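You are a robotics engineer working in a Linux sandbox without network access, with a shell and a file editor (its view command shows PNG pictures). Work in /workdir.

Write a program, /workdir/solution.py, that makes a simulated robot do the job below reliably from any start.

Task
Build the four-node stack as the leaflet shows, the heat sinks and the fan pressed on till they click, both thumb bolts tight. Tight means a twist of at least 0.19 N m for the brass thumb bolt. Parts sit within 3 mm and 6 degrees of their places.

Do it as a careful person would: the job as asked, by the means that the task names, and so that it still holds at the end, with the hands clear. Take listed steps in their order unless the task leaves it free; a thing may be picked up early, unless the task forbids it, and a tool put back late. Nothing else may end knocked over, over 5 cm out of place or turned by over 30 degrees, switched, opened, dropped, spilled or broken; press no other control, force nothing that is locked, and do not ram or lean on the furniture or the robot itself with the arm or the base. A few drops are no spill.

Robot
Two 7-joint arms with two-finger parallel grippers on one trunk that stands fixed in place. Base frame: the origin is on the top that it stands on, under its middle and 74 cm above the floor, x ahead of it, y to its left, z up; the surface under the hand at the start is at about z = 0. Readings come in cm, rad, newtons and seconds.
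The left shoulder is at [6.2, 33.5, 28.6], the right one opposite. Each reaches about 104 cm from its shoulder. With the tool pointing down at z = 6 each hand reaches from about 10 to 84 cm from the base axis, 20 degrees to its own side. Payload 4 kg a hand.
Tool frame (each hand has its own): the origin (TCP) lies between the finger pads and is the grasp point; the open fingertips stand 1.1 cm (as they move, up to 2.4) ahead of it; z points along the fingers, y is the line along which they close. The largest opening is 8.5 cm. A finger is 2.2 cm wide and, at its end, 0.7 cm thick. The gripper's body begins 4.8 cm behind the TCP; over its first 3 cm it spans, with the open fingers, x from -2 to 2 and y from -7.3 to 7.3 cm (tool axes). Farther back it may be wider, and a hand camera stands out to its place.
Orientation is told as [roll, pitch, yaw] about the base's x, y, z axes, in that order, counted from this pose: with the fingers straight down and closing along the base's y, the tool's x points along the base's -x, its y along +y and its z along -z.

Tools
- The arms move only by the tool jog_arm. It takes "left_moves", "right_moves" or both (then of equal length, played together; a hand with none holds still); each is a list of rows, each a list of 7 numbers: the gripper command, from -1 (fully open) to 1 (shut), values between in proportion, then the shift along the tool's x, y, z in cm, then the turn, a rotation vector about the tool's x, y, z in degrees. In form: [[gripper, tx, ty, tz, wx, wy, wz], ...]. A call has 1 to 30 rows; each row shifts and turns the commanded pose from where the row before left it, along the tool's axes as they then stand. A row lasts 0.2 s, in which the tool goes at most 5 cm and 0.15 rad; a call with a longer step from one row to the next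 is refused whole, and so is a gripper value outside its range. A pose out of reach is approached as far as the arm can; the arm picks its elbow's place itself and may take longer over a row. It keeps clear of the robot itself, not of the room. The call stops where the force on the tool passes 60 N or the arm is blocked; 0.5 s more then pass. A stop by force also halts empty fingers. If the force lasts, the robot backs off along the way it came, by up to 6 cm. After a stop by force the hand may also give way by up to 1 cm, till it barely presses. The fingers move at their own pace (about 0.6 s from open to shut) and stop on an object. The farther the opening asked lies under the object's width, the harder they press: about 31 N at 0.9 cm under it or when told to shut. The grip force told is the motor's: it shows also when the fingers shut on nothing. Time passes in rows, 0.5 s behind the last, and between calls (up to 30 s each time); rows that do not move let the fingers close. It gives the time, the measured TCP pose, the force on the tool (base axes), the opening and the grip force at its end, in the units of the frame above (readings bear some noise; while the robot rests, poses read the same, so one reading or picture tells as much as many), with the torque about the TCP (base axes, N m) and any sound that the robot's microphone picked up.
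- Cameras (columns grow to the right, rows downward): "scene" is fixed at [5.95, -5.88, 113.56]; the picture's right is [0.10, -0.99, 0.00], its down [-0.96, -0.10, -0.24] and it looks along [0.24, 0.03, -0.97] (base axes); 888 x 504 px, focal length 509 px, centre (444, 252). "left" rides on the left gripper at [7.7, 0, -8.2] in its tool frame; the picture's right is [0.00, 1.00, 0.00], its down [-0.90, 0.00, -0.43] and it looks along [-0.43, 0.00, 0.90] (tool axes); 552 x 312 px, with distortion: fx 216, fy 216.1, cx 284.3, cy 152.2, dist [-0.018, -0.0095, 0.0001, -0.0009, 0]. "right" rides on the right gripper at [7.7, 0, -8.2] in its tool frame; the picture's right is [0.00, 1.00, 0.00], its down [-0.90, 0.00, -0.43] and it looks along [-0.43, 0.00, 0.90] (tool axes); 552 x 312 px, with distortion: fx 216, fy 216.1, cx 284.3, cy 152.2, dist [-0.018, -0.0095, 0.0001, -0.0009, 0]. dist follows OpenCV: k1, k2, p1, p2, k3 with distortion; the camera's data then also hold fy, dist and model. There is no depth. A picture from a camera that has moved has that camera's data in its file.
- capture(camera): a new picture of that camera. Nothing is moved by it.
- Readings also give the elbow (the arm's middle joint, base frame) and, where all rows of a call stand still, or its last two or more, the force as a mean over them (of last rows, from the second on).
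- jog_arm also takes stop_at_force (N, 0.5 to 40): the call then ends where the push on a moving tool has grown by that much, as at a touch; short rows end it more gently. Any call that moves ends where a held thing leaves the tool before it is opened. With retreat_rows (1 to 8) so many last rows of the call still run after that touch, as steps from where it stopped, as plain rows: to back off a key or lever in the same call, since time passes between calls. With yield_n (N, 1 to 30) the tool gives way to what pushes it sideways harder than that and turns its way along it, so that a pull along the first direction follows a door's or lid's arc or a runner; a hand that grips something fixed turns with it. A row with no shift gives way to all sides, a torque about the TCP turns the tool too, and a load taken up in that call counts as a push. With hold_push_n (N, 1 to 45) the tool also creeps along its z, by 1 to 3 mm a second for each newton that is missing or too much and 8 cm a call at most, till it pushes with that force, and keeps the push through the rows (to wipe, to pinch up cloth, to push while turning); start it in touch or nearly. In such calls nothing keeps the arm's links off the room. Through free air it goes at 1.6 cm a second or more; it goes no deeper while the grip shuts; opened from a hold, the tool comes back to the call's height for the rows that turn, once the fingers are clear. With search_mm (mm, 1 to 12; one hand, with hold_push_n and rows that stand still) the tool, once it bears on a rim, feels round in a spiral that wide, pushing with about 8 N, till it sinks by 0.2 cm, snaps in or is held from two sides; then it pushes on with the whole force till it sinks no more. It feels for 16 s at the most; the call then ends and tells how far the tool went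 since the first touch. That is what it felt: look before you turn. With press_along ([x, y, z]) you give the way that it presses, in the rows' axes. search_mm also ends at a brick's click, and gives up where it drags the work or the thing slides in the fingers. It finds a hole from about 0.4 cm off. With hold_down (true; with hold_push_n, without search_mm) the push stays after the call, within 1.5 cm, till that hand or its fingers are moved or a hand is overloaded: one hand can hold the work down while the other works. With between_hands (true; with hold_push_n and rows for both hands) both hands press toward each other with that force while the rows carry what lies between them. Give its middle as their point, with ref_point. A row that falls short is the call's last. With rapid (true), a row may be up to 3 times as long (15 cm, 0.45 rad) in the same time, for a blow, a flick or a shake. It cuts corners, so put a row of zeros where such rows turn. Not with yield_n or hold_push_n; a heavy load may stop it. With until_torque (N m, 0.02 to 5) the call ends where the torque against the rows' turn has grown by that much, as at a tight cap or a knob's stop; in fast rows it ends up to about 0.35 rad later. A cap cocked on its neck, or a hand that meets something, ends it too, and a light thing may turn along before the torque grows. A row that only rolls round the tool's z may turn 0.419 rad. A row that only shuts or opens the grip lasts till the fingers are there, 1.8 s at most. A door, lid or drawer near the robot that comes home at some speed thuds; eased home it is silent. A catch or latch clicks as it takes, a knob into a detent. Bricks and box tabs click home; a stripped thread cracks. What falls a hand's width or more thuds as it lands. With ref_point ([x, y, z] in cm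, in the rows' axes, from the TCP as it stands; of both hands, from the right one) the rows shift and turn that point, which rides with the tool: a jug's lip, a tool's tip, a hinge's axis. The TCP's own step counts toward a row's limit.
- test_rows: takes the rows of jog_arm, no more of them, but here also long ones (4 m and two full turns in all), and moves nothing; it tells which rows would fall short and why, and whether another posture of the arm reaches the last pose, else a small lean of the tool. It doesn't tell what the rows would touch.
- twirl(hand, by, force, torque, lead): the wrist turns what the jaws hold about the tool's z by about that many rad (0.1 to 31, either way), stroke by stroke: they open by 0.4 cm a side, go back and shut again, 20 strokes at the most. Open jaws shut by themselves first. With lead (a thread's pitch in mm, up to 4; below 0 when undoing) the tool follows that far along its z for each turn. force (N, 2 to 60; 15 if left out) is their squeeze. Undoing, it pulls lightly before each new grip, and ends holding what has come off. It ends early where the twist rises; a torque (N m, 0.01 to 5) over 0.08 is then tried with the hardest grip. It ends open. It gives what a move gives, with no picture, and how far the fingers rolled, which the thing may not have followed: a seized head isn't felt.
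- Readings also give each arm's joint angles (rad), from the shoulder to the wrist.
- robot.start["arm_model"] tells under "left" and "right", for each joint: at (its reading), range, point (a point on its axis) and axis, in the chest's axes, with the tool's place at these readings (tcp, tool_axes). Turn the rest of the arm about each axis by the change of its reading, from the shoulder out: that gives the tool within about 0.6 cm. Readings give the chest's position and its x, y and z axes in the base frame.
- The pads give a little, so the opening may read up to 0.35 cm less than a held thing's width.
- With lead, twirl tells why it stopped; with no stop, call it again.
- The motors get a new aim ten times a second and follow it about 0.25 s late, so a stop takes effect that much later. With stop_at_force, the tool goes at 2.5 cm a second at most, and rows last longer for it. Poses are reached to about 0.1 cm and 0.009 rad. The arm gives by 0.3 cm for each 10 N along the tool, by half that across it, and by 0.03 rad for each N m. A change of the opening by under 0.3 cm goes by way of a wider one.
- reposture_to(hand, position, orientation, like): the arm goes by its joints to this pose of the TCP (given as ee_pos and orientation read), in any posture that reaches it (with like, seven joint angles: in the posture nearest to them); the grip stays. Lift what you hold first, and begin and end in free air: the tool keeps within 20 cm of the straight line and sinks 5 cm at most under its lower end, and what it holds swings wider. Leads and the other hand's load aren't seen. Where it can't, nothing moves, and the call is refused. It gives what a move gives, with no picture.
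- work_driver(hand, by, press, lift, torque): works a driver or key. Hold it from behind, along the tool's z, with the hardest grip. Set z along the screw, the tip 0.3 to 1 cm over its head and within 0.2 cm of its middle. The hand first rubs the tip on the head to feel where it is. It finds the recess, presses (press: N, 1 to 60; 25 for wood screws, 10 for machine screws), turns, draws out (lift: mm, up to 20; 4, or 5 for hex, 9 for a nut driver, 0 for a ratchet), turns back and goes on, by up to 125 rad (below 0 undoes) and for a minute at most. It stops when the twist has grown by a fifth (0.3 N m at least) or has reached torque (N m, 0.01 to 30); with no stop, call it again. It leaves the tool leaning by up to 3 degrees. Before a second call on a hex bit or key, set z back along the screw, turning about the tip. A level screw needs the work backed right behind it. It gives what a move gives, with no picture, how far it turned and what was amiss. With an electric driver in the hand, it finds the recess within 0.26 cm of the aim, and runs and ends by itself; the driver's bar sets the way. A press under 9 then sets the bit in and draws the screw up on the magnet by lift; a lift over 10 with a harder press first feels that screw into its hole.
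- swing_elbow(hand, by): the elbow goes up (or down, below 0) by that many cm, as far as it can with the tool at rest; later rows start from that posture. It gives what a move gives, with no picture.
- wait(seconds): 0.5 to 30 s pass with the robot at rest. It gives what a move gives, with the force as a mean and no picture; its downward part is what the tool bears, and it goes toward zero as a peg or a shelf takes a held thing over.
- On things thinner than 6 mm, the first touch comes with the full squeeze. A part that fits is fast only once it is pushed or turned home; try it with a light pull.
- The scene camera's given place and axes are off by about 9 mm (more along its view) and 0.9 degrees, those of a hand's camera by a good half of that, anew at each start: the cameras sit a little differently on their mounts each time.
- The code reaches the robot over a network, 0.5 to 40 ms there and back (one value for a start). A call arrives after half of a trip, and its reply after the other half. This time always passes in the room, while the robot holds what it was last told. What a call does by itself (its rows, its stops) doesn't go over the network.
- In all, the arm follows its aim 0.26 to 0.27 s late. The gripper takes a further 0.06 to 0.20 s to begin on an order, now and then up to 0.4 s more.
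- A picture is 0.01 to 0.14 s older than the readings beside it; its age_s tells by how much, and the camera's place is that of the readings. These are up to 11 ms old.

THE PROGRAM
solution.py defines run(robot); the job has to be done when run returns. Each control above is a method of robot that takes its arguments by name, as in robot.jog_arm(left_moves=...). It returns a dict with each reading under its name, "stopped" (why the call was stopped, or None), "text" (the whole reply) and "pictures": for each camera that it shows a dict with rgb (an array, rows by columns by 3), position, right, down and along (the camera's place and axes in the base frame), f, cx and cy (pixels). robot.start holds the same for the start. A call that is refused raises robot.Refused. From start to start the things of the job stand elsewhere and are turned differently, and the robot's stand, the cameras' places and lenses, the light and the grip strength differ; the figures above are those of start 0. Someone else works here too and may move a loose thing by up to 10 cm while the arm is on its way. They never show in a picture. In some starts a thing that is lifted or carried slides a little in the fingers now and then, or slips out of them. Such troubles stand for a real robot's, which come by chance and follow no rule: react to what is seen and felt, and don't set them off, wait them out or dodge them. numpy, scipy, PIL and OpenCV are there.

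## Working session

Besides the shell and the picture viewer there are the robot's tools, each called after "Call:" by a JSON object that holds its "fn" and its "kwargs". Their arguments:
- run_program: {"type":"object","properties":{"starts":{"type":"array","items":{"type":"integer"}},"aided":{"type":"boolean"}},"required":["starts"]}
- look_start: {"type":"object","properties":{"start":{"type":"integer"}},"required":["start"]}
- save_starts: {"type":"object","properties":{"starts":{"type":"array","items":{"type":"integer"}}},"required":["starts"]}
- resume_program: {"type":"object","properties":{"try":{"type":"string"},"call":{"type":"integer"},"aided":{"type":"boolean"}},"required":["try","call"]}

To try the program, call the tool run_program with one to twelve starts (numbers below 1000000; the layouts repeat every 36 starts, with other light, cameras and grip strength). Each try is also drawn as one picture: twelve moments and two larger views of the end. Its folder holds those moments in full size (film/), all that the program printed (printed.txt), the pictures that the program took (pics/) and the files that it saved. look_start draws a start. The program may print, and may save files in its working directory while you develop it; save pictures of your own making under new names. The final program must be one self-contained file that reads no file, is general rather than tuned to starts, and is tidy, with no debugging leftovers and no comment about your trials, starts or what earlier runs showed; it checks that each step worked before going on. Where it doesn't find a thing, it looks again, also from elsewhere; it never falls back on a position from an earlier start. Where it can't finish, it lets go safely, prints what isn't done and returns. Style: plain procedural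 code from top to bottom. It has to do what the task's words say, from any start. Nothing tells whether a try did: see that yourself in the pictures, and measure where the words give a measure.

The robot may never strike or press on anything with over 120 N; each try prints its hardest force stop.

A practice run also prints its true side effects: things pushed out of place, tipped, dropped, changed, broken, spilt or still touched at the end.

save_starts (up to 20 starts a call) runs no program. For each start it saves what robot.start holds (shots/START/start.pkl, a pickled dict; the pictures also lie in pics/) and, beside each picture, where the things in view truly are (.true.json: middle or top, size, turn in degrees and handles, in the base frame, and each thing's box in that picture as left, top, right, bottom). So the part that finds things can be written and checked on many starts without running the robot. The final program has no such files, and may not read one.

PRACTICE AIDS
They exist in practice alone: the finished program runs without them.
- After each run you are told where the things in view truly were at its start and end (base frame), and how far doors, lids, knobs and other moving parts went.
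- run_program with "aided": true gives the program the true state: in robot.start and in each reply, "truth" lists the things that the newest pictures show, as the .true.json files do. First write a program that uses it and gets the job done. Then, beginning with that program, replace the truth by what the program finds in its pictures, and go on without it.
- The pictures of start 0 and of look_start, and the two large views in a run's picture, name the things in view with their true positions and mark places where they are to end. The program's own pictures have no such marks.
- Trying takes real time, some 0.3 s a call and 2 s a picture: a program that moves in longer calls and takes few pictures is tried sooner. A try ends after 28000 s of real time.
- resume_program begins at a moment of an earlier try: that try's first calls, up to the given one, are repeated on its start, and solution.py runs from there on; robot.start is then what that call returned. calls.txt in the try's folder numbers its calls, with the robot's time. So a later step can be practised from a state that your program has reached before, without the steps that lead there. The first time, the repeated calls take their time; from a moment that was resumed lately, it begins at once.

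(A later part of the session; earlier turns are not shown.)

```bash
cd /workdir && cat src/45_calibrate.py src/50_find.py src/55_search.py
```

```text
def crossings(first, second, rays, mount):
    """For pairs of camera poses and rays: by what angle the rays miss each other, and where they cross."""
    first, second = first @ mount, second @ mount
    a = np.einsum("...ij,...j->...i", first[..., :3, :3], rays[:, 0])
    b = np.einsum("...ij,...j->...i", second[..., :3, :3], rays[:, 1])
    base, normal = second[..., :3, 3] - first[..., :3, 3], np.cross(a, b)
    square = (normal ** 2).sum(axis=1) + 1e-12
    range_a, range_b = [(np.cross(base, ray) * normal).sum(axis=1) / square for ray in (b, a)]
    miss = (unit(normal) * base).sum(axis=1) / np.hypot(range_a, range_b)
    return miss, first[..., :3, 3] + a * range_a[:, None]


def calibrate_by_features(hand, views):
    """Finds how the camera sits on the hand from spots that show in two pictures."""
    views = [view for view in views if view["hand"] == hand]
    sift, features = cv2.SIFT_create(contrastThreshold=0.02, enable_precise_upscale=True), []
    for view in views:
        spots, looks = sift.detectAndCompute(cv2.cvtColor(view["rgb"], cv2.COLOR_RGB2GRAY), open_pixels(view))
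        small = [i for i, spot in enumerate(spots) if spot.size < 9]
        if len(small) > 9:
            features.append((view["given"], to_rays(view, [spots[i].pt for i in small]), np.sqrt(looks[small])))
    pairs = []
    for i, (first, first_rays, first_looks) in enumerate(features):
        for second, second_rays, second_looks in features[:i]:
            matches = cv2.BFMatcher().knnMatch(first_looks, second_looks, k=2)
            rays = np.array([(first_rays[best.queryIdx], second_rays[best.trainIdx])
                             for best, runner_up in matches if best.distance < 0.8 * runner_up.distance])
            if len(rays) and distance(first, second) > 4:
                miss, points = crossings(first, second, rays, np.eye(4))
                near = np.linalg.norm(points - first[:3, 3], axis=1) < 70
                pairs += [(first, second, pair) for pair in rays[(abs(miss) < 0.06) & near & (abs(points[:, 2] - 8) < 12)]]
    if len(pairs) < 20:
        return
    first, second, rays = map(np.array, zip(*pairs))
    step = np.zeros(6)
    for scale in (0.02, 0.005, 0.0015):
        step = least_squares(lambda x: np.r_[crossings(first, second, rays, nudge(x))[0], x[:3] * [0.002, 0.002, 0.0005]], step,
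                             loss="cauchy", f_scale=scale, x_scale=[1, 1, 1, 0.03, 0.03, 0.03]).x
    ARMS[hand]["mount"] = nudge(step)
    miss = crossings(first, second, rays, nudge(step))[0]  #DEV
    LOG("calibrated", hand, len(pairs), (abs(miss) < 0.003).sum(), step[:3], np.degrees(step[3:]))  #DEV


# ---------------------------------------------------------------- fitting a model to pictures

RESTING = np.array([0.3, 0.3, 1e-4, 1e-5, 1e-5, 0.06])   # how far a pose may be off: flat on a support
LOOSE = np.array([0.3, 0.3, 0.3, 0.1, 0.1, 0.08])        # and tilted or raised in any way


def paint_maps(view):
    """Per pixel, how well it suits each paint up to "print", from 0 to 255."""
    if "paints" not in view:
        smooth = cv2.GaussianBlur(view["rgb"].astype(np.float32) + 4, (0, 0), 0.8)
        hue, saturation, value = cv2.split(cv2.cvtColor(smooth, cv2.COLOR_RGB2HSV))
        maps = [np.minimum(2 - 1.5 * abs((hue - middle + 180) % 360 - 180) / tolerance,
                           0.5 + 8 * np.minimum(saturation - least, most - saturation))
                for middle, tolerance, least, most in HUES.values()]
        around = cv2.blur(cv2.dilate(cv2.medianBlur(view["rgb"].max(axis=2), 31), np.ones((41, 41))), (41, 41)) + 4.0
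        busy = cv2.GaussianBlur(abs(cv2.Laplacian(value, cv2.CV_32F)), (0, 0), 1.2)
        maps += [2.2 - 4 * value / around, np.minimum(4 * value / around - 2.6, 3.5 - 8 * saturation),
                 np.minimum(4 - 10 * saturation, 8 * value / around - 1), busy / 6]
        view["paints"] = [(255 * np.clip(one, 0, 1)).astype(np.uint8) for one in maps]
    return view["paints"]


def in_sight(view, points, solids):
    """Whether the picture shows each point."""
    eye = camera_pose(view)[:3, 3]
    seen = sample(open_pixels(view), project(view, points)[None], cv2.INTER_NEAREST)[0] > 0
    size = extents(solids)
    between = ((solids[:, :3] + size > np.minimum(points.min(axis=0), eye))
               & (solids[:, :3] - size < np.maximum(points.max(axis=0), eye))).all(axis=1)
    seen[seen] = ~hidden(points[seen], eye, solids[between])
    return seen


def edge_marks(view, kind, pose, screens, reach, most):
    """Searches a picture across a model's edges, `reach` pixels to each side.

    Gives per edge point its place, the pixels it moves across the edge per cm, and the offsets
    and strengths of the clearest changes of colour there.
    """
    edges = MODELS[kind]["edges"][:most]
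    points, directions = apply(pose, edges[:, :3]), edges[:, 3:6] @ pose[:3, :3].T
    sideways = np.cross(directions, unit(points - camera_pose(view)[:3, 3]))
    points += edges[:, 6:] * unit(sideways)
    seen = in_sight(view, points, np.vstack([placed(MODELS[kind]["solids"], pose)[0], screens]))
    seen &= np.linalg.norm(sideways, axis=1) > 0.25
    if not seen.any():
        return np.zeros((0, 16))
    points, directions = points[seen], directions[seen]
    pixels = project(view, points)
    rates = (project(view, points[:, None] + 0.01 * np.eye(3)) - pixels[:, None]) / 0.01
    along = unit(np.einsum("ni,nij->nj", directions, rates))
    across = along[:, ::-1] * [1, -1]
    offsets = np.arange(-reach - 1, reach + 1.1, 0.5)
    lines = pixels[:, None] + across[:, None] * offsets[:, None]
    image = view["rgb"].astype(np.float32)
    colours = sum(sample(image, lines + side * along[:, None]) for side in (-1.2, 0, 1.2)) / 3
    slopes = np.linalg.norm(colours[:, 3:] - colours[:, :-3], axis=2)
    slopes *= sample(open_pixels(view), lines[:, 2:-1], cv2.INTER_NEAREST)
    strengths = slopes / (slopes + 8 + 0.1 * colours[:, 2:-1].mean(axis=2))
    strengths *= np.sqrt(slopes / (cv2.dilate(slopes, np.ones((1, 11))) + 1e-3))
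    before, at, after = slopes[:, :-2], slopes[:, 1:-1], slopes[:, 2:]
    strengths = strengths[:, 1:-1] * ((at > before) & (at >= after))
    places = offsets[2:-3] + 0.25 + np.clip(0.25 * (after - before) / np.maximum(2 * at - before - after, 1e-3), -1, 1)
    best = np.argsort(-strengths, axis=1)[:, :5]
    return np.c_[points, np.einsum("nij,nj->ni", rates, across), np.take_along_axis(places, best, 1),
                 np.take_along_axis(strengths, best, 1)]


def mark_rates(marks, frame):
    """How many pixels each edge point moves for a shift and a turn in the axes of a frame."""
    pulls = marks[:, 3:6] @ frame[:3, :3]
    return np.c_[pulls, np.cross(apply(inverse(frame), marks[:, :3]), pulls)]


def mark_votes(marks, moves, width):
    return marks[:, 11:] * np.exp(-0.5 * ((marks[:, 6:11] - moves[..., None]) / width) ** 2)


def settle(marks, rates, steps, spread, widths):
    """Draws each trial step toward the marks near it, and gives the one that then fits best."""
    for width in widths:
        votes = mark_votes(marks, steps @ rates.T, width)
        votes /= (votes.sum(axis=2, keepdims=True) + 0.4) * (3 * width) ** 2
        normal = (rates.T * votes.sum(axis=2)[:, None]) @ rates + np.diag(spread ** -2.0)
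        steps = np.linalg.solve(normal, ((votes * marks[:, 6:11]).sum(axis=2) @ rates)[..., None])[..., 0]
    return steps[np.argmax(mark_votes(marks, steps @ rates.T, widths[-1]).max(axis=2).sum(axis=1))]


def middle(kind, pose):
    return apply(pose, MODELS[kind]["hull"][-1, :3])


def paint_match(kind, pose, views, screens):
    """How well the model's faces have their paints in the pictures, from 0 to 1."""
    faces = MODELS[kind]["faces"][:250]
    points, paints = apply(pose, faces[:, :3]), faces[:, 3].astype(int)
    solids = np.vstack([placed(MODELS[kind]["solids"], pose)[0], screens])
    sums, counts = np.zeros(len(PAINTS)), np.zeros(len(PAINTS))
    for view in views:
        seen, pixels = in_sight(view, points, solids), project(view, points)
        for paint in np.unique(paints[seen]):
            values = sample(paint_maps(view)[paint], pixels[None, seen & (paints == paint)]) / 255
            sums[paint] += values.sum()
            counts[paint] += values.size
    return np.mean(sums[counts > 0] / counts[counts > 0]) if counts.any() else 0.0


def fit(kind, pose, views, screens, spread=RESTING, frame=None, rounds=(30, 1)):
    """Refines a pose until the model's edges lie on those of the pictures; gives it with a score from 0 to 1.

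    `spread` tells how far off it may be, as a shift and a turn in the axes of `frame`.
    """
    frame = shift(*middle(kind, pose)) if frame is None else frame
    support = 0.0
    for trials in rounds:
        reach, most, widths = (10, 900 // max(len(views), 1), (2, 1.5, 1.2, 1, 0.8, 0.8)) if trials > 1 else (4, 600, (0.9, 0.7, 0.6))
        marks = np.vstack([np.zeros((0, 16))] + [edge_marks(view, kind, pose, screens, reach, most) for view in views])
        if len(marks) < 15:
            return pose, 0.0
        rates = mark_rates(marks, frame)
        steps = RANDOM.normal(0, spread, (trials, 6)) * np.linspace(0, 1.4, trials)[:, None]
        step = settle(marks, rates, steps, spread, widths)
        pose = frame @ nudge(step) @ inverse(frame) @ pose
        on, before, after = mark_votes(marks, rates @ step + [[0], [-2.2], [2.2]], 0.7).max(axis=2).sum(axis=1)
        support = (on - 0.4 * (before + after)) / (len(marks) + 10)
    return pose, support * (0.2 + 0.8 * paint_match(kind, pose, views, screens))


def nearest_views(views, point, count=5):
    """The closest pictures that show a point."""
    showing = [view for view in views if sample(open_pixels(view), project(view, [[point]]), cv2.INTER_NEAREST)[0, 0]]
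    return sorted(showing, key=lambda view: np.linalg.norm(camera_pose(view)[:3, 3] - point))[:count]


def calibrate_by_parts(things, views):
    """Refines both cameras' mounts together with the places of parts that lie flat on the bench."""
    for widths in ((2.5, 2, 1.5, 1, 1), (1, 0.8, 0.6, 0.6)):
        marks, rates = [], []
        for i, thing in enumerate(things):
            screens = thing_solids(standing(thing), "solids")
            for view in nearest_views(views, thing["pose"][:3, 3], 12):
                marks.append(edge_marks(view, thing["kind"], thing["pose"], screens, 6, 400))
                rates.append(np.zeros((len(marks[-1]), 2 + len(things), 6)))
                rates[-1][:, HANDS.index(view["hand"])] = -mark_rates(marks[-1], camera_pose(view))
                rates[-1][:, 2 + i] = mark_rates(marks[-1], thing["pose"])
        spread = np.r_[np.tile([0.3, 0.3, 0.6, 0.01, 0.01, 0.01], 2), np.tile(RESTING, len(things))]
        steps = settle(np.vstack(marks), np.vstack(rates).reshape(-1, len(spread)), 0 * spread[None], spread, widths)
        steps = steps.reshape(-1, 6)
        for hand, step in zip(HANDS, steps):
            ARMS[hand]["mount"] = ARMS[hand]["mount"] @ nudge(step)
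        for thing, step in zip(things, steps[2:]):
            thing["pose"] = thing["pose"] @ nudge(step)
        LOG("mount change", *[np.r_[s[:3], np.degrees(s[3:])] for s in steps[:2]])  #DEV


# ---------------------------------------------------------------- searching the bench

CELL = np.array([0.25, 0.25, 0.4])
BEARINGS = 8


def evidence(views, low, high):
    """Sweeps level planes through a box and averages what the pictures show at each cell.

    The maps hold, per level, the edges of each bearing followed by the paints.
    """
    xs, ys, zs = [np.arange(a, b + 0.01, step) for a, b, step in zip(low, high, CELL)]
    angles = 2 * np.pi * np.arange(BEARINGS) / BEARINGS
    sums = np.zeros((len(zs), len(xs), len(ys), 3 + PAINTS.index("print")), np.float32)
    weights = np.full((len(zs), len(xs), len(ys), 1), 0.05, np.float32)
    for view in views:
        eye = camera_pose(view)[:3, 3]
        image = cv2.GaussianBlur(np.sqrt(view["rgb"].astype(np.float32) + 10), (0, 0), 28 / max(eye[2] - low[2], 10))
        paints = np.dstack(paint_maps(view))
        for level, z in enumerate(zs):
            points = np.stack(np.meshgrid(xs, ys, z, indexing="ij"), axis=-1)[:, :, 0]
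            pixels = project(view, points)
            sight = points - eye
            weight = cv2.erode(sample(open_pixels(view), pixels, cv2.INTER_NEAREST), np.ones((3, 3)))
            weight = (weight * 900.0 * max(eye[2] - z, 0) / np.einsum("ijk,ijk->ij", sight, sight) ** 1.5).astype(np.float32)
            plane = sample(image, pixels)
            dx, dy = cv2.Sobel(plane, cv2.CV_32F, 0, 1), cv2.Sobel(plane, cv2.CV_32F, 1, 0)
            xx, yy, xy = [cv2.transform(product, np.ones((1, 3))) for product in (dx * dx, dy * dy, dx * dy)]
            scale = 255 * weight / (xx + yy + 5 * np.sqrt(xx + yy) + 1e-3)
            sums[level, :, :, :2] += np.dstack([(yy - xx) * scale, -2 * xy * scale])
            sums[level, :, :, 2:] += sample(paints, pixels, cv2.INTER_NEAREST) * weight[..., None]
            weights[level] += weight[..., None]
    maps = np.moveaxis(sums / weights, 3, 0)
    edges = [np.cos(angle) * maps[0] + np.sin(angle) * maps[1] for angle in angles]
    return {"low": np.array(low, float), "maps": np.array(edges + list(maps[2:]), np.int16)}


def twins(kind, pose):
    """All poses in which a thing looks the same as in this one."""
    return [pose @ turn(2, yaw) for yaw in range(0, 360, MODELS[kind]["period"])]


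def same_pose(kind, first, second, apart, degrees):
    return distance(first, second) < apart and any(
        np.trace(twin[:3, :3].T @ second[:3, :3]) > 1 + 2 * np.cos(np.radians(degrees)) for twin in twins(kind, first))


def overlaps(kind, pose, solids, depth):
    return clearance(placed(MODELS[kind]["solids"], pose), solids, 0.0)[0] < -depth


def template(kind, rest, top):
    """A resting model's level edges and faces that show from above: points, bearings, paints and weights."""
    model = MODELS[kind]
    edges, faces = model["edges"][:500], model["faces"][:300]
    points = apply(rest, np.vstack([edges[:, :3], faces[:, :3]]))
    directions, solids = edges[:, 3:6] @ rest[:3, :3].T, placed(model["solids"], rest)[0]
    shown = np.mean([~hidden(points, points + [12 * np.cos(a), 12 * np.sin(a), 30], solids) for a in range(6)], axis=0)
    shown *= points[:, 2] < top
    level = (abs(directions[:, 2]) < 0.92) & (edges[:, 6] == 0)
    chosen = np.flatnonzero(level & (shown[:len(edges)] > 0.3))[:int(4.5 * np.sqrt(len(edges)))]
    rows = [np.c_[points[chosen], np.arctan2(directions[chosen, 1], directions[chosen, 0]), 0 * chosen - 1,
                  shown[chosen] / shown[chosen].sum()]]
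    paints = np.unique(faces[:, 3])
    for paint in paints:
        mine = np.flatnonzero((faces[:, 3] == paint) & (shown[len(edges):] > 0.6))[:24]
        rows += [np.r_[points[len(edges) + i], 0, paint, 0.4 / len(paints) / len(mine)] for i in mine]
    return np.vstack(rows)


def proposals(kind, field, rests, yaws, count, screens, rises=1):
    """The poses of a model that suit the evidence best, over resting poses, yaws, places and `rises` levels."""
    maps, found = field["maps"], []
    levels, rows, columns = maps.shape[1:]
    for rest in rests:
        marks = template(kind, rest, field["low"][2] + levels * CELL[2])
        margin = int(np.linalg.norm(marks[:, :2], axis=1).max() / CELL[0]) + 2
        for yaw in yaws:
            cells = np.round((apply(turn(2, yaw), marks[:, :3]) - [0, 0, field["low"][2]]) / CELL).astype(int)
            bearings = np.round((marks[:, 3] + np.radians(yaw)) / np.pi * BEARINGS) % BEARINGS
            channels = np.where(marks[:, 4] < 0, bearings, BEARINGS + marks[:, 4]).astype(int)
            total = np.zeros((rises, rows + 2 * margin, columns + 2 * margin), np.float32)
            for (i, j, k), channel, weight in zip(cells.tolist(), channels, marks[:, 5].astype(np.float32)):
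                if 0 <= k < levels:
                    layers = maps[channel, k:k + rises]
                    total[:len(layers), margin - i:margin - i + rows, margin - j:margin - j + columns] += weight * layers
            best = total.max(axis=0)
            peaks = np.argwhere((best == cv2.dilate(best, np.ones((7, 7)))) & (best > 0.3 * best.max()))
            for i, j in peaks[np.argsort(-best[tuple(peaks.T)])[:count]]:
                place = np.array([i - margin, j - margin, total[:, i, j].argmax()]) * CELL + [*field["low"][:2], 0]
                found.append((best[i, j], shift(*place) @ turn(2, yaw) @ rest))
    poses = []
    for _, pose in sorted(found, key=lambda entry: -entry[0]):
        if not any(same_pose(kind, pose, kept, 1.2, 20) for kept in poses) and not overlaps(kind, pose, screens, 0.7):
            poses.append(pose)
            if len(poses) == count:
                break
    return poses


def laid(kind, rotation):
    """The pose in which a turned thing just touches the bench, with its middle over the origin."""
    hull = placed(MODELS[kind]["hull"], rotation)[0]
    return shift(-hull[-1, 0], -hull[-1, 1], (extents(hull)[:, 2] - hull[:, 2]).max()) @ rotation


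def yaws_of(kind, period=None):
    return spaced(0, period or MODELS[kind]["period"], min(np.degrees(0.5 / np.hypot(*MODELS[kind]["hull"][0, 12:14])), 15))


def footprints(field, things, margin):
    """Which cells of the evidence lie under these things."""
    mask = np.zeros(field["maps"].shape[2:], np.uint8)
    signs = np.array(np.meshgrid([-1, 1], [-1, 1], [-1, 1])).reshape(3, 8).T
    for solid in thing_solids(things):
        corners = solid[:3] + (signs * (solid[12:15] + margin)) @ axes_of(solid).T
        cv2.fillConvexPoly(mask, cv2.convexHull(np.round((corners - field["low"]) / CELL)[:, [1, 0]].astype(np.int32)), 1)
    return mask > 0


def board_proposals(views, field, screens, others):
    """Boards often lean on other things, so each green patch is searched over tilts and heights as well."""
    green = field["maps"][BEARINGS + PAINTS.index("green"), :7].mean(axis=0)
    green[footprints(field, [thing for thing in others if thing["kind"] in ("green deck", "board")], 0.5)] = 0
    green = cv2.GaussianBlur(green, (0, 0), 7, borderType=cv2.BORDER_CONSTANT)
    rests = [laid("board", turn(2, way) @ turn(0, tilt) @ turn(2, -way))
             for tilt, ways in ((0, 1), (13, 8), (27, 12)) for way in np.arange(ways) * 360 / ways]
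    peaks = np.argwhere((green == cv2.dilate(green, np.ones((25, 25)))) & (green > 15))
    poses = []
    for cell in peaks[np.argsort(-green[tuple(peaks.T)])[:6]]:
        spot = field["low"] + CELL * [*cell, 0]
        near = evidence(nearest_views(views, spot, 8), spot - [7.5, 7.5, 0], spot + [7.5, 7.5, 4.8])
        poses += proposals("board", near, rests, range(0, 360, 10), 6, screens, rises=5)
    return poses


def findings(kind, views, field, others):
    """Scores and poses at which things of a kind may lie within the evidence, the best first."""
    screens, flat = thing_solids(others, "solids"), [np.eye(4)]
    if kind == "leaflet":
        poses = proposals(kind, field, [shift(0, 0, 0.55) @ turn(1, 30)], (-1.5, 0, 1.5), 40, screens)
        tries = [(pose, np.array([0.5, 1, 0.1, 1e-5, 0.01, 0.02])) for pose in poses if pose[0, 3] > STATE["back wall"] - 26]
    elif kind == "bolt":
        poses = proposals(kind, field, [shift(0, 0, HOLDER_FLOOR)], [0], 10, screens)
        tries = [(pose, np.array([0.3, 0.3, 0.1, 0.01, 0.01, 1e-5])) for pose in poses]
    elif kind == "holder":
        feet = [thing["pose"][:3, 3] * [1, 1, 0] for thing in others if thing["kind"] == "bolt"]
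        tries = [(shift(*(a + b) / 2) @ turn(2, np.degrees(np.arctan2(*(b - a)[1::-1]))), RESTING)
                 for a, b in zip(feet, feet[1:])]
    elif kind == "board":
        poses = board_proposals(views, field, screens, others)
        tries = [(pose, LOOSE) for pose in poses] + [(pose, RESTING) for pose in poses if pose[2, 3] < 0.1]
    else:
        count = {"drive": 16, "heat sink": 16}.get(kind, 5)
        poses = proposals(kind, field, flat, yaws_of(kind), count, screens)
        if kind in ("base", "roof"):
            poses += [pose @ turn(2, 180) for pose in poses]
        if kind == "drive":
            poses += proposals(kind, field, [laid(kind, turn(0, 90))], yaws_of(kind), 6, screens)
            poses += [thing["pose"] @ shift(0, y, 0.5) for thing in others if thing["kind"] == "rack" for y in RACK_SLOTS]
        tries = [(pose, RESTING) for pose in poses]
    found = []
    for pose, spread in tries:
        pose, score = fit(kind, pose, nearest_views(views, middle(kind, pose), 6), screens, spread, rounds=(30, 10, 1))
        found.append((score * (0.95 if spread is LOOSE else 1), pose))
    return sorted(found, key=lambda entry: -entry[0])


def discover(kind, number, views, field):
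    """Adds the best findings of a kind to the known things, until there are `number` of them."""
    for score, pose in findings(kind, views, field, standing()):
        alike = [thing for thing in THINGS if thing["kind"] == kind]
        taken = overlaps(kind, pose, thing_solids(alike), 0.3) or any(distance(pose, one["pose"]) < 2 for one in alike)
        if kind == "leaflet":
            taken = any(distance(pose, one["pose"]) < 42 for one in alike)
        if kind not in ("bolt", "holder"):
            taken |= overlaps(kind, pose, thing_solids(standing(), "solids"), 0.35)
        if not taken and score > 0.1: LOG("found" if len(alike) < number else "  spare", kind, round(score, 2), DESC(pose))  #DEV
        if len(alike) < number and score > 0.12 and not taken:
            THINGS.append({"kind": kind, "pose": pose, "score": score, "seated": False})


def mark_clutter(field):
    """Whatever is coloured and not a known thing belongs to another job and is kept clear of."""
    kinds = [BEARINGS + PAINTS.index(paint) for paint in ("blue", "green", "red", "wood", "brass")]
    odd = (field["maps"][kinds, 2].sum(axis=0) > 170) & ~footprints(field, THINGS, 1.0)
    rows, columns = np.array(odd.shape) // 12
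    share = odd[:rows * 12, :columns * 12].reshape(rows, 12, columns, 12).mean(axis=(1, 3))
    for i, j in np.argwhere(share > 0.2):
        x, y, _ = field["low"] + CELL * [12 * i + 5.5, 12 * j + 5.5, 0]
        if STATE["side wall"] + 65 < y < STATE["side wall"] + 100 and 5 < x < STATE["back wall"] - 20:
            THINGS.append({"kind": "clutter", "pose": shift(x, y, 0), "seated": False})


def bench_evidence(views, height=2.8):
    return evidence(views, [-4, STATE["side wall"], 0], [STATE["back wall"], STATE["side wall"] + 100, height])


def take_stock(views):
    """Finds the leaflets, the fixtures and all parts in the pictures of a survey."""
    back, side = STATE["back wall"], STATE["side wall"]
    discover("leaflet", 2, views, evidence(views, [back - 28, side, 0], [back - 8, side + 135, 4.4]))
    for view in views:
        del view["open"]
    field = bench_evidence(views, 4.4)
    for kind in (*DECKS, "roof", "fan", "base"):
        discover(kind, 1, views, field)
    calibrate_by_parts([thing for thing in THINGS if thing["kind"] != "leaflet"], views)
    for kind, number in (("mat", 1), ("rack", 1), ("board", 4)):
        discover(kind, number, views, field)
    mark_clutter(field)
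    discover("bolt", 2, views, evidence(views, [20, side, 13.8], [back, side + 40, 15.0]))
    field["maps"] = field["maps"][..., :int(70 / CELL[1])]
    for kind, number in (("holder", 1), ("heat sink", 4), ("drive", 4)):
        field["maps"][:, :, footprints(field, THINGS, 0.3)] = 0
        discover(kind, number, views, field)


def first_survey():
    """Surveys the bench from high up and well away from its back, where tall things may stand."""
    views = [make_view(hand, STATE["robot"].start["pictures"][hand]) for hand in HANDS]
    find_walls(views)
    side, STATE["back wall"] = STATE["side wall"], 68
    MODELS["unseen"] = {"hull": solids_of([[44, side, 0, 80, side + 130, 16], [57, side + 19, 0, 80, side + 130, 27]])}
    THINGS.append({"kind": "unseen", "pose": np.eye(4)})
    views += survey(bench_spots())
    THINGS.clear()
    for hand in HANDS:
        calibrate_by_features(hand, views)
    find_walls(views)
    take_stock(views)


def look_around(point, count, ranges=(24, 30, 37)):
    """Pictures of a point from several sides, by the arm that is at work if it stands well to it."""
    def awkwardness(hand):
        reach = np.linalg.norm(point[:2] - ARMS[hand]["points"][0, :2])
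        return max(reach - 62, 0) + max(16 - reach, 0) + 3 * (tool_pose(hand)[2, 3] > 48) - 30 * bool(ARMS[hand]["load"])
    hand, views = min(HANDS, key=awkwardness), []
    for _ in range(count):
        views += filter(None, [look_at(hand, point, ranges, views)])
    return views


def forget(thing):
    THINGS[:] = [one for one in THINGS if one is not thing]


def search(kind, views, low, high):
    """Looks for one more thing of a kind within a rectangle; tells whether there is one."""
    number = 1 + sum(thing["kind"] == kind for thing in THINGS)
    low, high = np.maximum(low, [-4, STATE["side wall"]]), np.minimum(high, [STATE["back wall"], 150])
    bottom, top = (13.8, 15.0) if kind == "bolt" else (0, 4.4)
    field = evidence(views, [*low, bottom], [*high, top])
    if kind in ("drive", "heat sink"):
        field["maps"][:, :, footprints(field, standing(), 0.3)] = 0
    discover(kind, number, views, field)
    return sum(thing["kind"] == kind for thing in THINGS) == number


def find_again(thing):
    """Searches around the place where a thing was last known to be."""
    forget(thing)
    spot = middle(thing["kind"], thing["pose"]) * [1, 1, 0]
    return search(thing["kind"], look_around(spot, 3), spot[:2] - 19, spot[:2] + 19)
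```

```bash
cd /workdir && cat src/60_plan.py src/70_handle.py dev/trace.py dev/lib.py dev/build.sh
```

```text
# ---------------------------------------------------------------- choosing grasps

PICK_GAP, RELEASE_GAP = 0.8, 0.45   # how much wider than a part the fingers open
LEANS = (0, -10, 10, -20, 20, -32, 32, -45, 45, -56, 56)


def grasps_on(kind, yaw, centre, width, length, top, floors, cost, slides=(0,), leans=LEANS):
    """Grasps on two opposite faces, `width` apart, with the fingers reaching down to one of the `floors`."""
    pad = np.array([[x, 0, finger_reach(width) - z] for x in spaced(-1.1, 1.1, 0.2) for z in spaced(0, 2.4, 0.06)])
    grasps = []
    for rank, floor in enumerate(floors):
        for slide in slides:
            for lean in leans:
                dip = 1.1 * np.sin(np.radians(lean))
                tool = (shift(slide - dip, 0, floor + abs(dip)) @ turn(1, lean)
                        @ pose_of([0, 0, finger_reach(width)], TOOL_DOWN))
                touching = apply(tool, pad)
                share = np.mean((abs(touching[:, 0]) < length / 2) & (touching[:, 2] < top))
                for flip in (0, 180):
                    pose = shift(*centre, 0) @ turn(2, yaw) @ tool @ turn(2, flip)
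                    parts = np.vstack([finger_solids(width + 0.1, width + PICK_GAP), hand_solids(width + PICK_GAP)])
                    if share > 0.06 and clearance(placed(parts, pose), MODELS[kind]["solids"])[0] > 0:
                        grasps.append({"pose": pose, "width": width,
                                       "cost": cost + 0.6 * rank + 0.3 * abs(slide) + (lean / 30) ** 2 + 0.1 / share})
    return grasps


def build_grasps():
    deck = grasps_on(DECKS[0], 0, (0, 3.9), 1.8, 7.8, 1.2, [0.45], 0, (0, -2, 2))
    for x, y in BOLT_HOLES:
        for centre in ((x, y), (-x, y)):
            deck += sum((grasps_on(DECKS[0], yaw, centre, 1.5, 1.5, 2.8, [0.6, 1.35], 3) for yaw in (0, 90)), [])
    grasps = {kind: deck for kind in DECKS}
    grasps["board"] = (grasps_on("board", 0, (3.0, 0.05), 5.2, 1.5, 1.5, [0.35], 0, (0, -0.4, 0.4))
                       + grasps_on("board", 0, (0.3, 0), 5.6, 7, 0.16, [-0.08], 1.5, (0, -1.2), [0])
                       + grasps_on("board", 90, (3.4, 0), 1.9, 5, 1.6, [0.35, 0.8], 0.8, (0, -1, 1)))
    grasps["drive"] = (grasps_on("drive", 0, (0, 0), 1.1, 7, 2.2, [1.1, 1.45], 0, (0, -2, 2))
                       + grasps_on("drive", 90, (0, 0), 7, 1.1, 2.2, [0.2, 1.1], 1.5, (0, -1.15, 1.15)))
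    grasps["heat sink"] = (grasps_on("heat sink", 90, (0, 0), 2.8, 2.2, 1.3, [0.45, 0.15], 0)
                           + grasps_on("heat sink", 0, (0, 0), 2.2, 2.8, 1.3, [0.45, 0.15], 0.4))
    grasps["roof"] = sum((grasps_on("roof", yaw, (0, 0), 5.68, 5.68, 1.1, [0.43], 0) for yaw in (0, 90)), [])
    grasps["fan"] = grasps_on("fan", 0, (0, 0), 5, 5, 2, [1.0], 0, (0, -1.2, 1.2))
    grasps["bolt"] = grasps_on("bolt", 0, (0, 0), 2.4, 2.2, KNOB_TOP, [KNOB_BOTTOM], 0)
    for kind, some in grasps.items():
        MODELS[kind]["grasps"] = [dict(grasp, pose=twin @ grasp["pose"]) for twin in twins(kind, np.eye(4)) for grasp in some]


def lifted(tools, height):
    """Tool poses raised as steeply as the fingers can slide off what lies between them."""
    raised = np.array(tools)
    closing = raised[..., :3, 1]
    raised[..., :3, 3] += height * unit([0, 0, 1] - closing * closing[..., 2:])
    return raised


def grasp_costs(hand, tools, widths, gap, rise, others):
    """What it costs to come down to each tool pose (infinite if blocked or out of reach), and the postures above."""
    joints, found = postures(hand, *[lifted(tools, height) for height in (rise, rise / 2, -0.4)])
    found &= (tools[:, 2, 2] < -0.45) & (abs(tools[:, 2, 1]) < 0.65)
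    room = np.vstack([thing_solids(others, "solids"), wall_solids(), robot_solids(hand, False)])
    bench = solids_of([[-9, -150, -9, 120, 150, -0.15]])
    costs = np.full(len(tools), np.inf)
    for width in np.unique(widths[found]):
        mine = found & (widths == width)
        fingers, body = finger_solids(width, width + gap), hand_solids(width + gap)
        near = np.min([clearance(placed(fingers, lifted(tools[mine], height)), room, 0.4) for height in (0, 2)], axis=0)
        far = np.min([clearance(placed(body, lifted(tools[mine], height)), np.vstack([room, bench]), 2.0)
                      for height in (0, rise / 2, rise)], axis=0)
        free = (near > 0.03) & (far > 0.4) & (clearance(placed(fingers, tools[mine]), bench) > 0)
        costs[mine] = np.where(free, 2 * (0.4 - near) + 0.8 * (2.0 - far), np.inf)
    slack = (ARMS[hand]["limits"] - abs(joints)).min(axis=(0, 2))
    return costs + 3 * np.maximum(0.3 - slack, 0) + abs(joints[0, :, 2]), joints[0]


def rise_of(kind, pose):
    """How high above this pose a part is clear of what it sits in."""
    if kind == "bolt" and np.linalg.norm(pose[:2, 3] - STACK[0]["pose"][:2, 3]) < 7.4:
        return ROD_LENGTH + 2.2
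    return 6.0 if kind == "bolt" else 5.0


def plan_move(thing, goals, skew=(0, 0)):
    """The ways to carry a thing to one of the goal poses in a single grasp, the cheapest first.

    With a `skew` (yaw and roll in degrees) the hand comes askew, and the squeeze turns the thing in line.
    """
    kind, others = thing["kind"], standing(thing)
    above = [shift(0, 0, height) @ thing["pose"] for height in (0.7, 1.5, 2.5)]
    loose = [one for one in others if "grasps" in MODELS[one["kind"]] and not one["seated"]]
    if not goals or clearance(placed(MODELS[kind]["solids"], above), thing_solids(loose, "solids")).min() < -0.15:
        return []
    grasps = MODELS[kind]["grasps"]
    poses, widths, own = [np.array([grasp[key] for grasp in grasps]) for key in ("pose", "width", "cost")]
    yaw, roll = np.radians(skew)
    gap, picks = PICK_GAP + 2.4 * abs(np.sin(yaw)) + abs(roll), thing["pose"] @ poses
    tips = picks[:, :3, 3] + 2 * picks[:, :3, 2]
    rolls = Rotation.from_rotvec(roll * unit(np.cross(picks[:, :3, 1], [0, 0, 1]))).as_matrix()
    picks[:, :3, :3] = turns(2, yaw) @ rolls @ picks[:, :3, :3]
    picks[:, :3, 3] = tips - 2 * picks[:, :3, 2] + [0, 0, abs(roll)]
    plans = []
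    for hand in HANDS:
        first, starts = grasp_costs(hand, picks, widths, gap, rise_of(kind, thing["pose"]), others)
        usable = np.flatnonzero(np.isfinite(first) & (widths + gap < 8.5))
        if len(goals) > 1:
            usable = usable[np.argsort((own + first)[usable])[:12]]
        if not len(usable):
            continue
        tools = (np.array(goals)[:, None] @ poses[usable]).reshape(-1, 4, 4)
        index = np.tile(usable, len(goals))
        costs, ends = grasp_costs(hand, tools, widths[index], RELEASE_GAP, rise_of(kind, goals[0]), others)
        costs += (own + first)[index] + 0.1 * abs(ends - starts[index]).max(axis=1) + 3 * abs(yaw) + 6 * abs(roll)
        for i in np.argsort(costs)[:min(np.isfinite(costs).sum(), 4)]:
            plans.append({"thing": thing, "hand": hand, "grasp": grasps[index[i]], "pick": picks[index[i]], "gap": gap,
                          "posture": starts[index[i]], "goal": goals[i // len(usable)], "final": True, "cost": costs[i]})
    return sorted(plans, key=lambda plan: plan["cost"])


def free_places(thing, rest):
    """Poses on bare spots of the bench where a thing can be put down to be grasped anew."""
    side, hull = STATE["side wall"], MODELS[thing["kind"]]["hull"]
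    room = np.vstack([thing_solids(standing(thing)), wall_solids(), robot_solids("left", False)])
    poses = np.array([shift(x, y, 0) @ turn(2, yaw) @ rest for x, y, yaw in
                      RANDOM.uniform([10, side + 8, 0], [STATE["back wall"] - 24, side + 82, 360], (3000, 3))])
    space = clearance(placed(hull, poses), room, 3.0)
    space -= 0.3 * np.maximum(28 - np.linalg.norm(poses[:, :2, 3] - ARMS["right"]["points"][0, :2], axis=1), 0) * (space > 1) / 4
    return [poses[i] for i in np.argsort(-space, kind="stable")[:60] if space[i] > 0.5]


def plan_detour(thing, seat):
    """Ways to put a thing down upright where it can be grasped well for its seat."""
    goals = free_places(thing, np.eye(4))
    most = np.array([45 if thing["kind"] == "heat sink" else 30, 15])
    plans = plan_move(thing, goals)
    for count in range(150):
        if min([plan["cost"] for plan in plans], default=99) < 4 + count / 15:
            break
        plans += plan_move(thing, goals, most * RANDOM.uniform(-1, 1, 2) * [count % 5 != 4, count % 2 == 0])
    plans, here = sorted(plans, key=lambda plan: plan["cost"])[:10], thing["pose"]
    for plan in plans:
        thing["pose"] = plan["goal"]
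        onward = min([second["cost"] for second in plan_move(thing, [seat])], default=20)
        plan.update(final=False, cost=plan["cost"] + 2 + onward)
    thing["pose"] = here
    return plans


def seat_of(kind):
    """The seated part on which the next part of a kind goes, and its pose on that part."""
    deck = next((thing for thing in STACK[::-1] if thing["kind"] in DECKS), STACK[0])
    latest = {thing["kind"]: thing for thing in STACK}
    if kind == "board":
        return deck, shift(0, -1.7, 0.8)
    if kind == "drive":
        return deck, shift(0, 3.9, 0.3)
    if kind == "heat sink":
        return latest["board"], shift(-1.2, 0, 0.34)
    if kind == "fan":
        return latest["roof"], shift(0, 0, 0.3)
    if kind == "bolt":
        return latest["roof"], shift(*BOLT_HOLES["bolt" in latest], 1.0 - ROD_LENGTH)
    return deck, shift(0, 0, BASE_HEIGHT if deck is STACK[0] else DECK_HEIGHT)


# ---------------------------------------------------------------- picking and placing

def screens_for(*things):
    return thing_solids([one for one in THINGS if not any(one is thing for thing in things)], "solids")


def aim_exactly(hand, goal):
    """Goes to a pose and offsets the command until the tool, whose joints stick a little, is really there."""
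    move_line(hand, goal, 1.0, stop_at_force=8)
    for _ in range(4):
        miss = step_between(tool_pose(hand), goal)
        if not 0.035 < np.linalg.norm(miss * [1, 1, 0.3, 2, 2, 4]) < 0.5:
            break
        move_line(hand, ARMS[hand]["aim"] @ nudge(0.8 * miss))
    LOG("aimed", step_between(tool_pose(hand), goal) * [10, 10, 10, 57, 57, 57])  #DEV


def let_go(hand, rise=5.0):
    """Opens the fingers a little and draws them up and away."""
    arm = ARMS[hand]
    arm["load"]["pose"] = tool_pose(hand) @ arm["load"]["in hand"]
    set_opening(hand, max(arm["load"]["width"], reading(hand, "opening")) + RELEASE_GAP)
    arm["load"] = None
    move_line(hand, lifted(arm["aim"], rise), 1.0)


def pick_up(plan):
    """Grasps a thing, after a last look that it is still there, and lifts it."""
    thing, hand, width = plan["thing"], plan["hand"], plan["grasp"]["width"]
    kind, arm = thing["kind"], ARMS[hand]
    rise = rise_of(kind, thing["pose"])
    set_opening(hand, width + plan["gap"])
    if not travel(hand, plan["posture"]):
        return False
    pose, score = fit(kind, thing["pose"], [take_view(hand)], screens_for(thing), RESTING / 3, rounds=(6, 1))
    if kind == "bolt":
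        pose = shift(*(pose - thing["pose"])[:3, 3]) @ thing["pose"]
    LOG("last look", kind, round(score, 2), step_between(thing["pose"], pose) * [10, 10, 10, 57, 57, 57])  #DEV
    if score < 0.08 or not same_pose(kind, pose, thing["pose"], 0.3, 6):
        find_again(thing)
        return False
    tool = pose @ inverse(thing["pose"]) @ plan["pick"]
    thing["pose"] = pose
    move_line(hand, tool, 0.5, stop_at_force=6)
    if distance(tool_pose(hand), tool) < 0.35:
        tip = shift(0, 0, 2)
        offset = step_between(tool_pose(hand) @ tip, pose @ plan["grasp"]["pose"] @ tip) * [1, 0, 1, 0, 1, 0]
        thing["in hand"] = tip @ nudge(offset) @ inverse(plan["grasp"]["pose"] @ tip)
        thing["width"], arm["load"] = width, thing
        if -0.4 < set_opening(hand, 0) - width < plan["gap"] - 0.5:
            move_line(hand, lifted(arm["aim"], rise), 0.5, stop_at_force=15)
            if not load_lost(hand) and distance(tool_pose(hand), tool) > rise - 1:
                return True
            move_line(hand, lifted(tool, 3 * load_lost(hand)), 0.5, stop_at_force=6)
        set_opening(hand, width + plan["gap"])
        arm["load"] = None
    move_line(hand, lifted(tool, rise), 1.0)
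    find_again(thing)
    return False


def check_load(hand, view):
    """Measures how the load sits in the fingers, where it may have slid or turned."""
    load = ARMS[hand]["load"]
    arguments = (load["kind"], load["pose"], [view], np.zeros((0, 16)))
    pads = view["tool"] @ shift(0, 0, 1.8)
    pose, score = fit(*arguments, np.array([0.06, 0.04, 0.015, 0.005, 0.01, 0.01]), pads, (6, 1))
    slid, slid_score = fit(*arguments, np.array([0.3, 0.04, 0.3, 0.01, 0.1, 0.01]), pads, (60, 10, 1))
    LOG("in hand", round(score, 2), step_between(pads, pose @ inverse(load["pose"]) @ pads) * [10, 10, 10, 57, 57, 57], round(slid_score, 2), step_between(pads, slid @ inverse(load["pose"]) @ pads) * [10, 10, 10, 57, 57, 57])  #DEV
    load["pose"] = slid if slid_score > 1.15 * score else pose
    load["in hand"] = inverse(view["tool"]) @ load["pose"]


def check_support(support, view):
    """Measures the seated part that is to take the next one; the whole stack follows if it has shifted."""
    pose, score = fit(support["kind"], support["pose"], [view], screens_for(support), RESTING / 4, rounds=(6, 1))
    LOG("support", support["kind"], round(score, 2), step_between(support["pose"], pose) * [10, 10, 10, 57, 57, 57])  #DEV
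    if score > 0.08:
        support["pose"] = pose


def heard_snap():
    return "snap" in STATE["reply"]["text"].partition("heard")[2]


def set_down(hand, tool, start, force):
    """Lowers the load from `start` cm above a tool pose until it bears; tells how much too high it stays."""
    aim_exactly(hand, lifted(tool, start))
    move_line(hand, lifted(ARMS[hand]["aim"], -start - 0.3), 0.2, stop_at_force=force)
    LOG("down", round(tool_pose(hand)[2, 3] - tool[2, 3], 2))  #DEV
    return tool_pose(hand)[2, 3] - tool[2, 3]


def insert(hand, goal):
    """Feels the load into its seat, trying all around the measured place."""
    load = ARMS[hand]["load"]
    tool = goal @ inverse(load["in hand"])
    for number in range(10):
        offset = 0.07 * np.sqrt(number) * np.array([np.cos(2.4 * number), np.sin(2.4 * number), 0])
        height = set_down(hand, shift(*offset) @ tool, 0.6 if load["kind"] == "heat sink" else 1.2, 4)
        if load["kind"] in ("heat sink", "fan") and not heard_snap() and height < 0.4:
            jog(hand, np.zeros((10, 6)), hold_push_n=20, search_mm=2, press_along=(-tool[2, :3]).tolist())
            ARMS[hand]["aim"] = tool_pose(hand)
            LOG("pressed", step_between(tool, tool_pose(hand)) * [10, 10, 10, 57, 57, 57])  #DEV
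        if heard_snap() if load["kind"] in ("heat sink", "fan") else height < 0.15:
            return True
        if load_lost(hand):
            break
    return False


def insert_bolt(hand, goal):
    tool = goal @ inverse(ARMS[hand]["load"]["in hand"])
    aim_exactly(hand, lifted(tool, ROD_LENGTH + 0.8))
    take_view(hand)  #DEV
    for height in (ROD_LENGTH - 2, 6, 2, -0.5):
        if not move_line(hand, lifted(ARMS[hand]["aim"], height + tool[2, 3] - ARMS[hand]["aim"][2, 3]), 0.3, stop_at_force=3):
            break
    LOG("bolt down", round(tool_pose(hand)[2, 3] - tool[2, 3], 2))  #DEV
    return tool_pose(hand)[2, 3] - tool[2, 3] < 1.5


def put_down(plan):
    """Carries the load to its goal, sets it there and looks at the result; tells whether it is seated."""
    thing, hand, goal = plan["thing"], plan["hand"], plan["goal"]
    kind = thing["kind"]
    rise = rise_of(kind, goal)
    if travel(hand, postures(hand, *[lifted(goal @ plan["grasp"]["pose"], height) for height in (rise, 0)])[0][0, 0]):
        view = take_view(hand)
        if plan["final"]:
            check_load(hand, view)
            support, offset = seat_of(kind)
            check_support(support, view)
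            goal = support["pose"] @ offset
            thing["seated"] = insert_bolt(hand, goal) if kind == "bolt" else insert(hand, goal)
        else:
            set_down(hand, goal @ inverse(thing["in hand"]), 1.2, 3)
    let_go(hand)
    pose, score = fit(kind, thing["pose"], [take_view(hand)], screens_for(thing), RESTING / 3, rounds=(10, 1))
    LOG("after", kind, thing["seated"], round(score, 2), step_between(goal, pose) * [10, 10, 10, 57, 57, 57])  #DEV
    if thing["seated"]:
        thing["pose"] = goal
        STACK.append(thing)
    else:
        find_again(thing)
    return thing["seated"]


def install(kind):
    """Puts the next part of a kind on the stack, by way of a free spot if no single grasp will do."""
    for _ in range(6):
        support, offset = seat_of(kind)
        seat = support["pose"] @ offset
        loose = [thing for thing in THINGS if thing["kind"] == kind and not thing["seated"]]
        plans = [plan for thing in loose for plan in plan_move(thing, [seat])]
        if min([plan["cost"] for plan in plans], default=99) > 4.5:
            plans += [plan for thing in loose for plan in plan_detour(thing, seat)]
        if not plans:
            for thing in loose:
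                forget(thing)
            search(kind, survey(bench_spots()), [-99, -199], [199, STATE["side wall"] + 90])
            continue
        plan = min(plans, key=lambda plan: plan["cost"] + 20 * max(0.18 - plan["thing"]["score"], 0))
        LOG("PLAN", kind, plan["hand"], plan["final"], round(plan["cost"], 1), DESC(plan["thing"]["pose"]), "grasp", DESC(plan["grasp"]["pose"]), plan["grasp"]["width"], round(plan["gap"], 1))  #DEV
        if pick_up(plan) and put_down(plan):
            return True
    return False


def run(robot):
    STATE.update(robot=robot, reply=robot.start)
    for hand in HANDS:
        learn_arm(hand)
    build_part_models()
    build_fixture_models()
    build_grasps()
    first_survey()
    STACK.extend(thing for thing in THINGS if thing["kind"] == "base")
    STACK[0]["seated"] = True
    for kind in [kind for deck in DECKS for kind in (deck, "board", "drive", "heat sink")] + ["roof", "fan", "bolt", "bolt"]:
        if not install(kind):
            print("not done:", kind)
            return


# ---- development tracing
import pickle as _pk, time as _tm, traceback as _tb
_T0=_tm.time(); _N={'calls':0,'view':0}
def LOG(*a):
    with open('log.txt','a') as f:
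        with np.printoptions(precision=2,suppress=True,linewidth=250): print(f"[{_N['calls']} {STATE.get('reply',{}).get('time_s',0):.0f}s r{_tm.time()-_T0:.0f} c{_tm.process_time():.0f}]",*a,file=f)
class _Spy:
    def __init__(s,r): s.r=r; s.start=r.start; s.Refused=r.Refused
    def __getattr__(s,n):
        def f(**k):
            try: r=getattr(s.r,n)(**k)
            except s.Refused as e: LOG('REFUSED',n,str(e)[:200],k.get('position'),k.get('like')); raise
            _N['calls']+=1
            if n not in('capture','wait','test_rows'):
                h=k.get('hand') or ('left' if 'left_moves' in k else 'right')
                ex=[l[:230] for l in r['text'].split('\n') if not l.startswith(('left_','right_','time_s','chest','left joints','right joints'))]
                ex=['TOUCH' if 'as much as was asked' in e else e for e in ex]
                dq=f" dq={abs(np.array(k['like'])-r[h+'_joint angles']).max():.2f}" if 'like' in k else ''
                LOG('  .',n[:5],h[0],np.array(r[h+'_ee_pos']),np.degrees(r[h+'_orientation']).round(1),'F',np.array(r[h+'_ft_force']),'o',r[h+'_opening'],dq,{a:b for a,b in k.items() if a not in('hand','position','orientation','like','left_moves','right_moves')} or '',*ex)
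            return r
        return f
_mv=make_view
def make_view(hand,picture):
    v=_mv(hand,picture); v['id']=_N['view']; _N['view']+=1
    _pk.dump({'view':v,'stack':STACK,'arms':ARMS,'things':THINGS,'state':{k:(x if k!='reply' else {a:b for a,b in x.items() if a!='pictures'}) for k,x in STATE.items() if k not in('robot','views')},'calls':_N['calls']},open(f"v{v['id']:03d}.pkl",'wb'))
    LOG('  view',v['id'],hand); return v
_run=run
def run(robot):
    try: _run(_Spy(robot))
    except Exception: LOG('CRASH',_tb.format_exc()); raise
    finally: LOG('END')
def DESC(p): return f"[{p[0,3]:.2f} {p[1,3]:.2f} {p[2,3]:.2f}] yaw {np.degrees(np.arctan2(p[1,0],p[0,0])):.1f} tilt {np.degrees(np.arccos(np.clip(p[2,2],-1,1))):.1f}"
import glob,pickle,json,sys,time,os
for _f in sorted(glob.glob('/workdir/src/*.py')): exec(compile(open(_f).read(),_f,'exec'))
np.set_printoptions(precision=2,suppress=True,linewidth=220)
def LOG(*a): pass
class Fake: pass
def start_of(s):
    r=Fake();r.start=pickle.load(open(f'/workdir/shots/{s}/start.pkl','rb'));STATE.clear();THINGS.clear();STATE.update(robot=r,reply=r.start)
    for h in HANDS: learn_arm(h)
    return [make_view(h,r.start['pictures'][h]) for h in HANDS]
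def truth(s):
    T={}
    for c in ['scene','left','right']:
        for t in json.load(open(f'/workdir/shots/{s%36}/pics/000_{c}.true.json'))['things']: T[(t['name'],tuple(t['centre']))]=t
    return list(T.values())
def rundir(r):
    a,_,b=str(r).partition('_'); return sorted(glob.glob(f'/workdir/runs/{int(a):03d}_start'+(b or '*')))[0]
def loadv(r,i,state=True):
    d=pickle.load(open(f'{rundir(r)}/v{i:03d}.pkl','rb'))
    if state:
        ARMS.clear();ARMS.update(d['arms']);THINGS[:]=d['things'];STACK[:]=d.get('stack',[]);STATE.clear();STATE.update(d['state'])
    return d['view']
def nviews(r): return len(glob.glob(rundir(r)+'/v*.pkl'))
def save(n,im): cv2.imwrite('/workdir/viz/'+n,im[...,::-1] if im.ndim==3 else im)
def tile(ims,n):
    ims=list(ims)
    while len(ims)%n: ims.append(ims[0]*0)
    return np.vstack([np.hstack(ims[i:i+n]) for i in range(0,len(ims),n)])
def survey_of(r,n=18):
    f=f'/tmp/sv_{r}.pkl'
    if not os.path.exists(f):
        V=[loadv(r,i) for i in range(min(n,nviews(r)))]; THINGS.clear()
        for h in HANDS: ARMS[h]['mount']=np.eye(4); calibrate_by_features(h,V)
        find_walls(V); pickle.dump((V,ARMS,STATE),open(f,'wb'))
    V,a,s=pickle.load(open(f,'rb')); ARMS.clear();ARMS.update(a);STATE.clear();STATE.update(s);THINGS.clear(); return V
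def mosaic(V,z,x0,x1,y0,y1,res=.1,p=6):
    X,Y=np.meshgrid(np.arange(x1,x0,-res),np.arange(y1,y0,-res),indexing='ij');P=np.dstack([X,Y,X*0+z]);acc=0;W=1e-12
    for v in V:
        px=project(v,P);w=(sample(open_pixels(v),px,cv2.INTER_NEAREST)*(30/np.linalg.norm(P-camera_pose(v)[:3,3],axis=2))**p)[...,None]
        acc=acc+w*sample(v['rgb'],px);W=W+w
    return (acc/W).astype(np.uint8)
def yaw_of(p): return np.degrees(np.arctan2(p[1,0],p[0,0]))
def desc(p): return f"[{p[0,3]:.2f} {p[1,3]:.2f} {p[2,3]:.2f}] yaw {yaw_of(p):.1f} tilt {np.degrees(np.arccos(np.clip(p[2,2],-1,1))):.1f}"
def overlay(v,things,z=2,crop=None):
    im=cv2.resize(v['rgb'],None,fx=z,fy=z,interpolation=cv2.INTER_CUBIC); S=thing_solids(things,'solids')
    for t in things:
        if 'edges' not in MODELS[t['kind']]: continue
        e=MODELS[t['kind']]['edges'];p=apply(t['pose'],e[:,:3]);p+=e[:,6:]*unit(np.cross(e[:,3:6]@t['pose'][:3,:3].T,p-camera_pose(v)[:3,3]))
        for q in (project(v,p[in_sight(v,p,S)])+.5)*z-.5: cv2.circle(im,(int(q[0]*16),int(q[1]*16)),10 if z<3 else 16,(255,0,255) if 'red' not in t['kind'] and t['kind']!='mat' else (0,255,255),-1,cv2.LINE_AA,4)
    if crop is not None:
        c=project(v,np.array(crop[0],float))*z;r=crop[1]; im=cv2.warpAffine(im,np.float32([[1,0,int(r-c[0])],[0,1,int(r-c[1])]]),(2*r,2*r))
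    return im
DESC=desc
NAMES={'stack base':'base','node board':'board','silver drive':'drive','white roof':'roof','black heat sink':'heat sink'}
def check(s):
    out=[]
    for t in truth(s):
        k=NAMES.get(t['name'],t['name']); c=[u for u in THINGS if u['kind']==k]
        if k not in MODELS: continue
        if not c: out.append(f'MISSING {k}');continue
        u=min(c,key=lambda u:np.linalg.norm(middle(k,u['pose'])-t['centre']));d=np.linalg.norm(middle(k,u['pose'])-t['centre']);per=MODELS[k]['period']
        dy=abs((yaw_of(u['pose'])-t['yaw']+per/2)%per-per/2);dt=abs(np.degrees(np.arccos(min(u['pose'][2,2],1)))-t['tilt'])
        if d>.25 or dy>(6 if k=='heat sink' else 2.5) or dt>3: out.append(f"BAD {k} {t['centre']} yaw {t['yaw']} tilt {t['tilt']}: d {d:.2f} dyaw {dy:.1f} dtilt {dt:.1f} sc {u['score']:.2f}")
    return out
def world(r):
    V=survey_of(r);a,s,T=pickle.load(open(f'/workdir/dev/world_{r.split("_")[1]}.pkl','rb'));ARMS.update(a);THINGS[:]=T
    for v in V: v.pop('open',0)
    return V
def strip(V,p,things=(),n=7,z=4,r=110):
    p=np.array(p,float);W=nearest_views(V,p,n);ims=[overlay(v,list(things),z,(p,r)) for v in W];return np.hstack(ims+[np.zeros((2*r,2*r,3),np.uint8)]*(n-len(ims)))
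cd /workdir; cat src/*.py $* dev/trace.py > solution.py; python -m pyflakes solution.py 2>/dev/null; python -c "compile(open('/workdir/solution.py').read(),'s','exec')"; date
```

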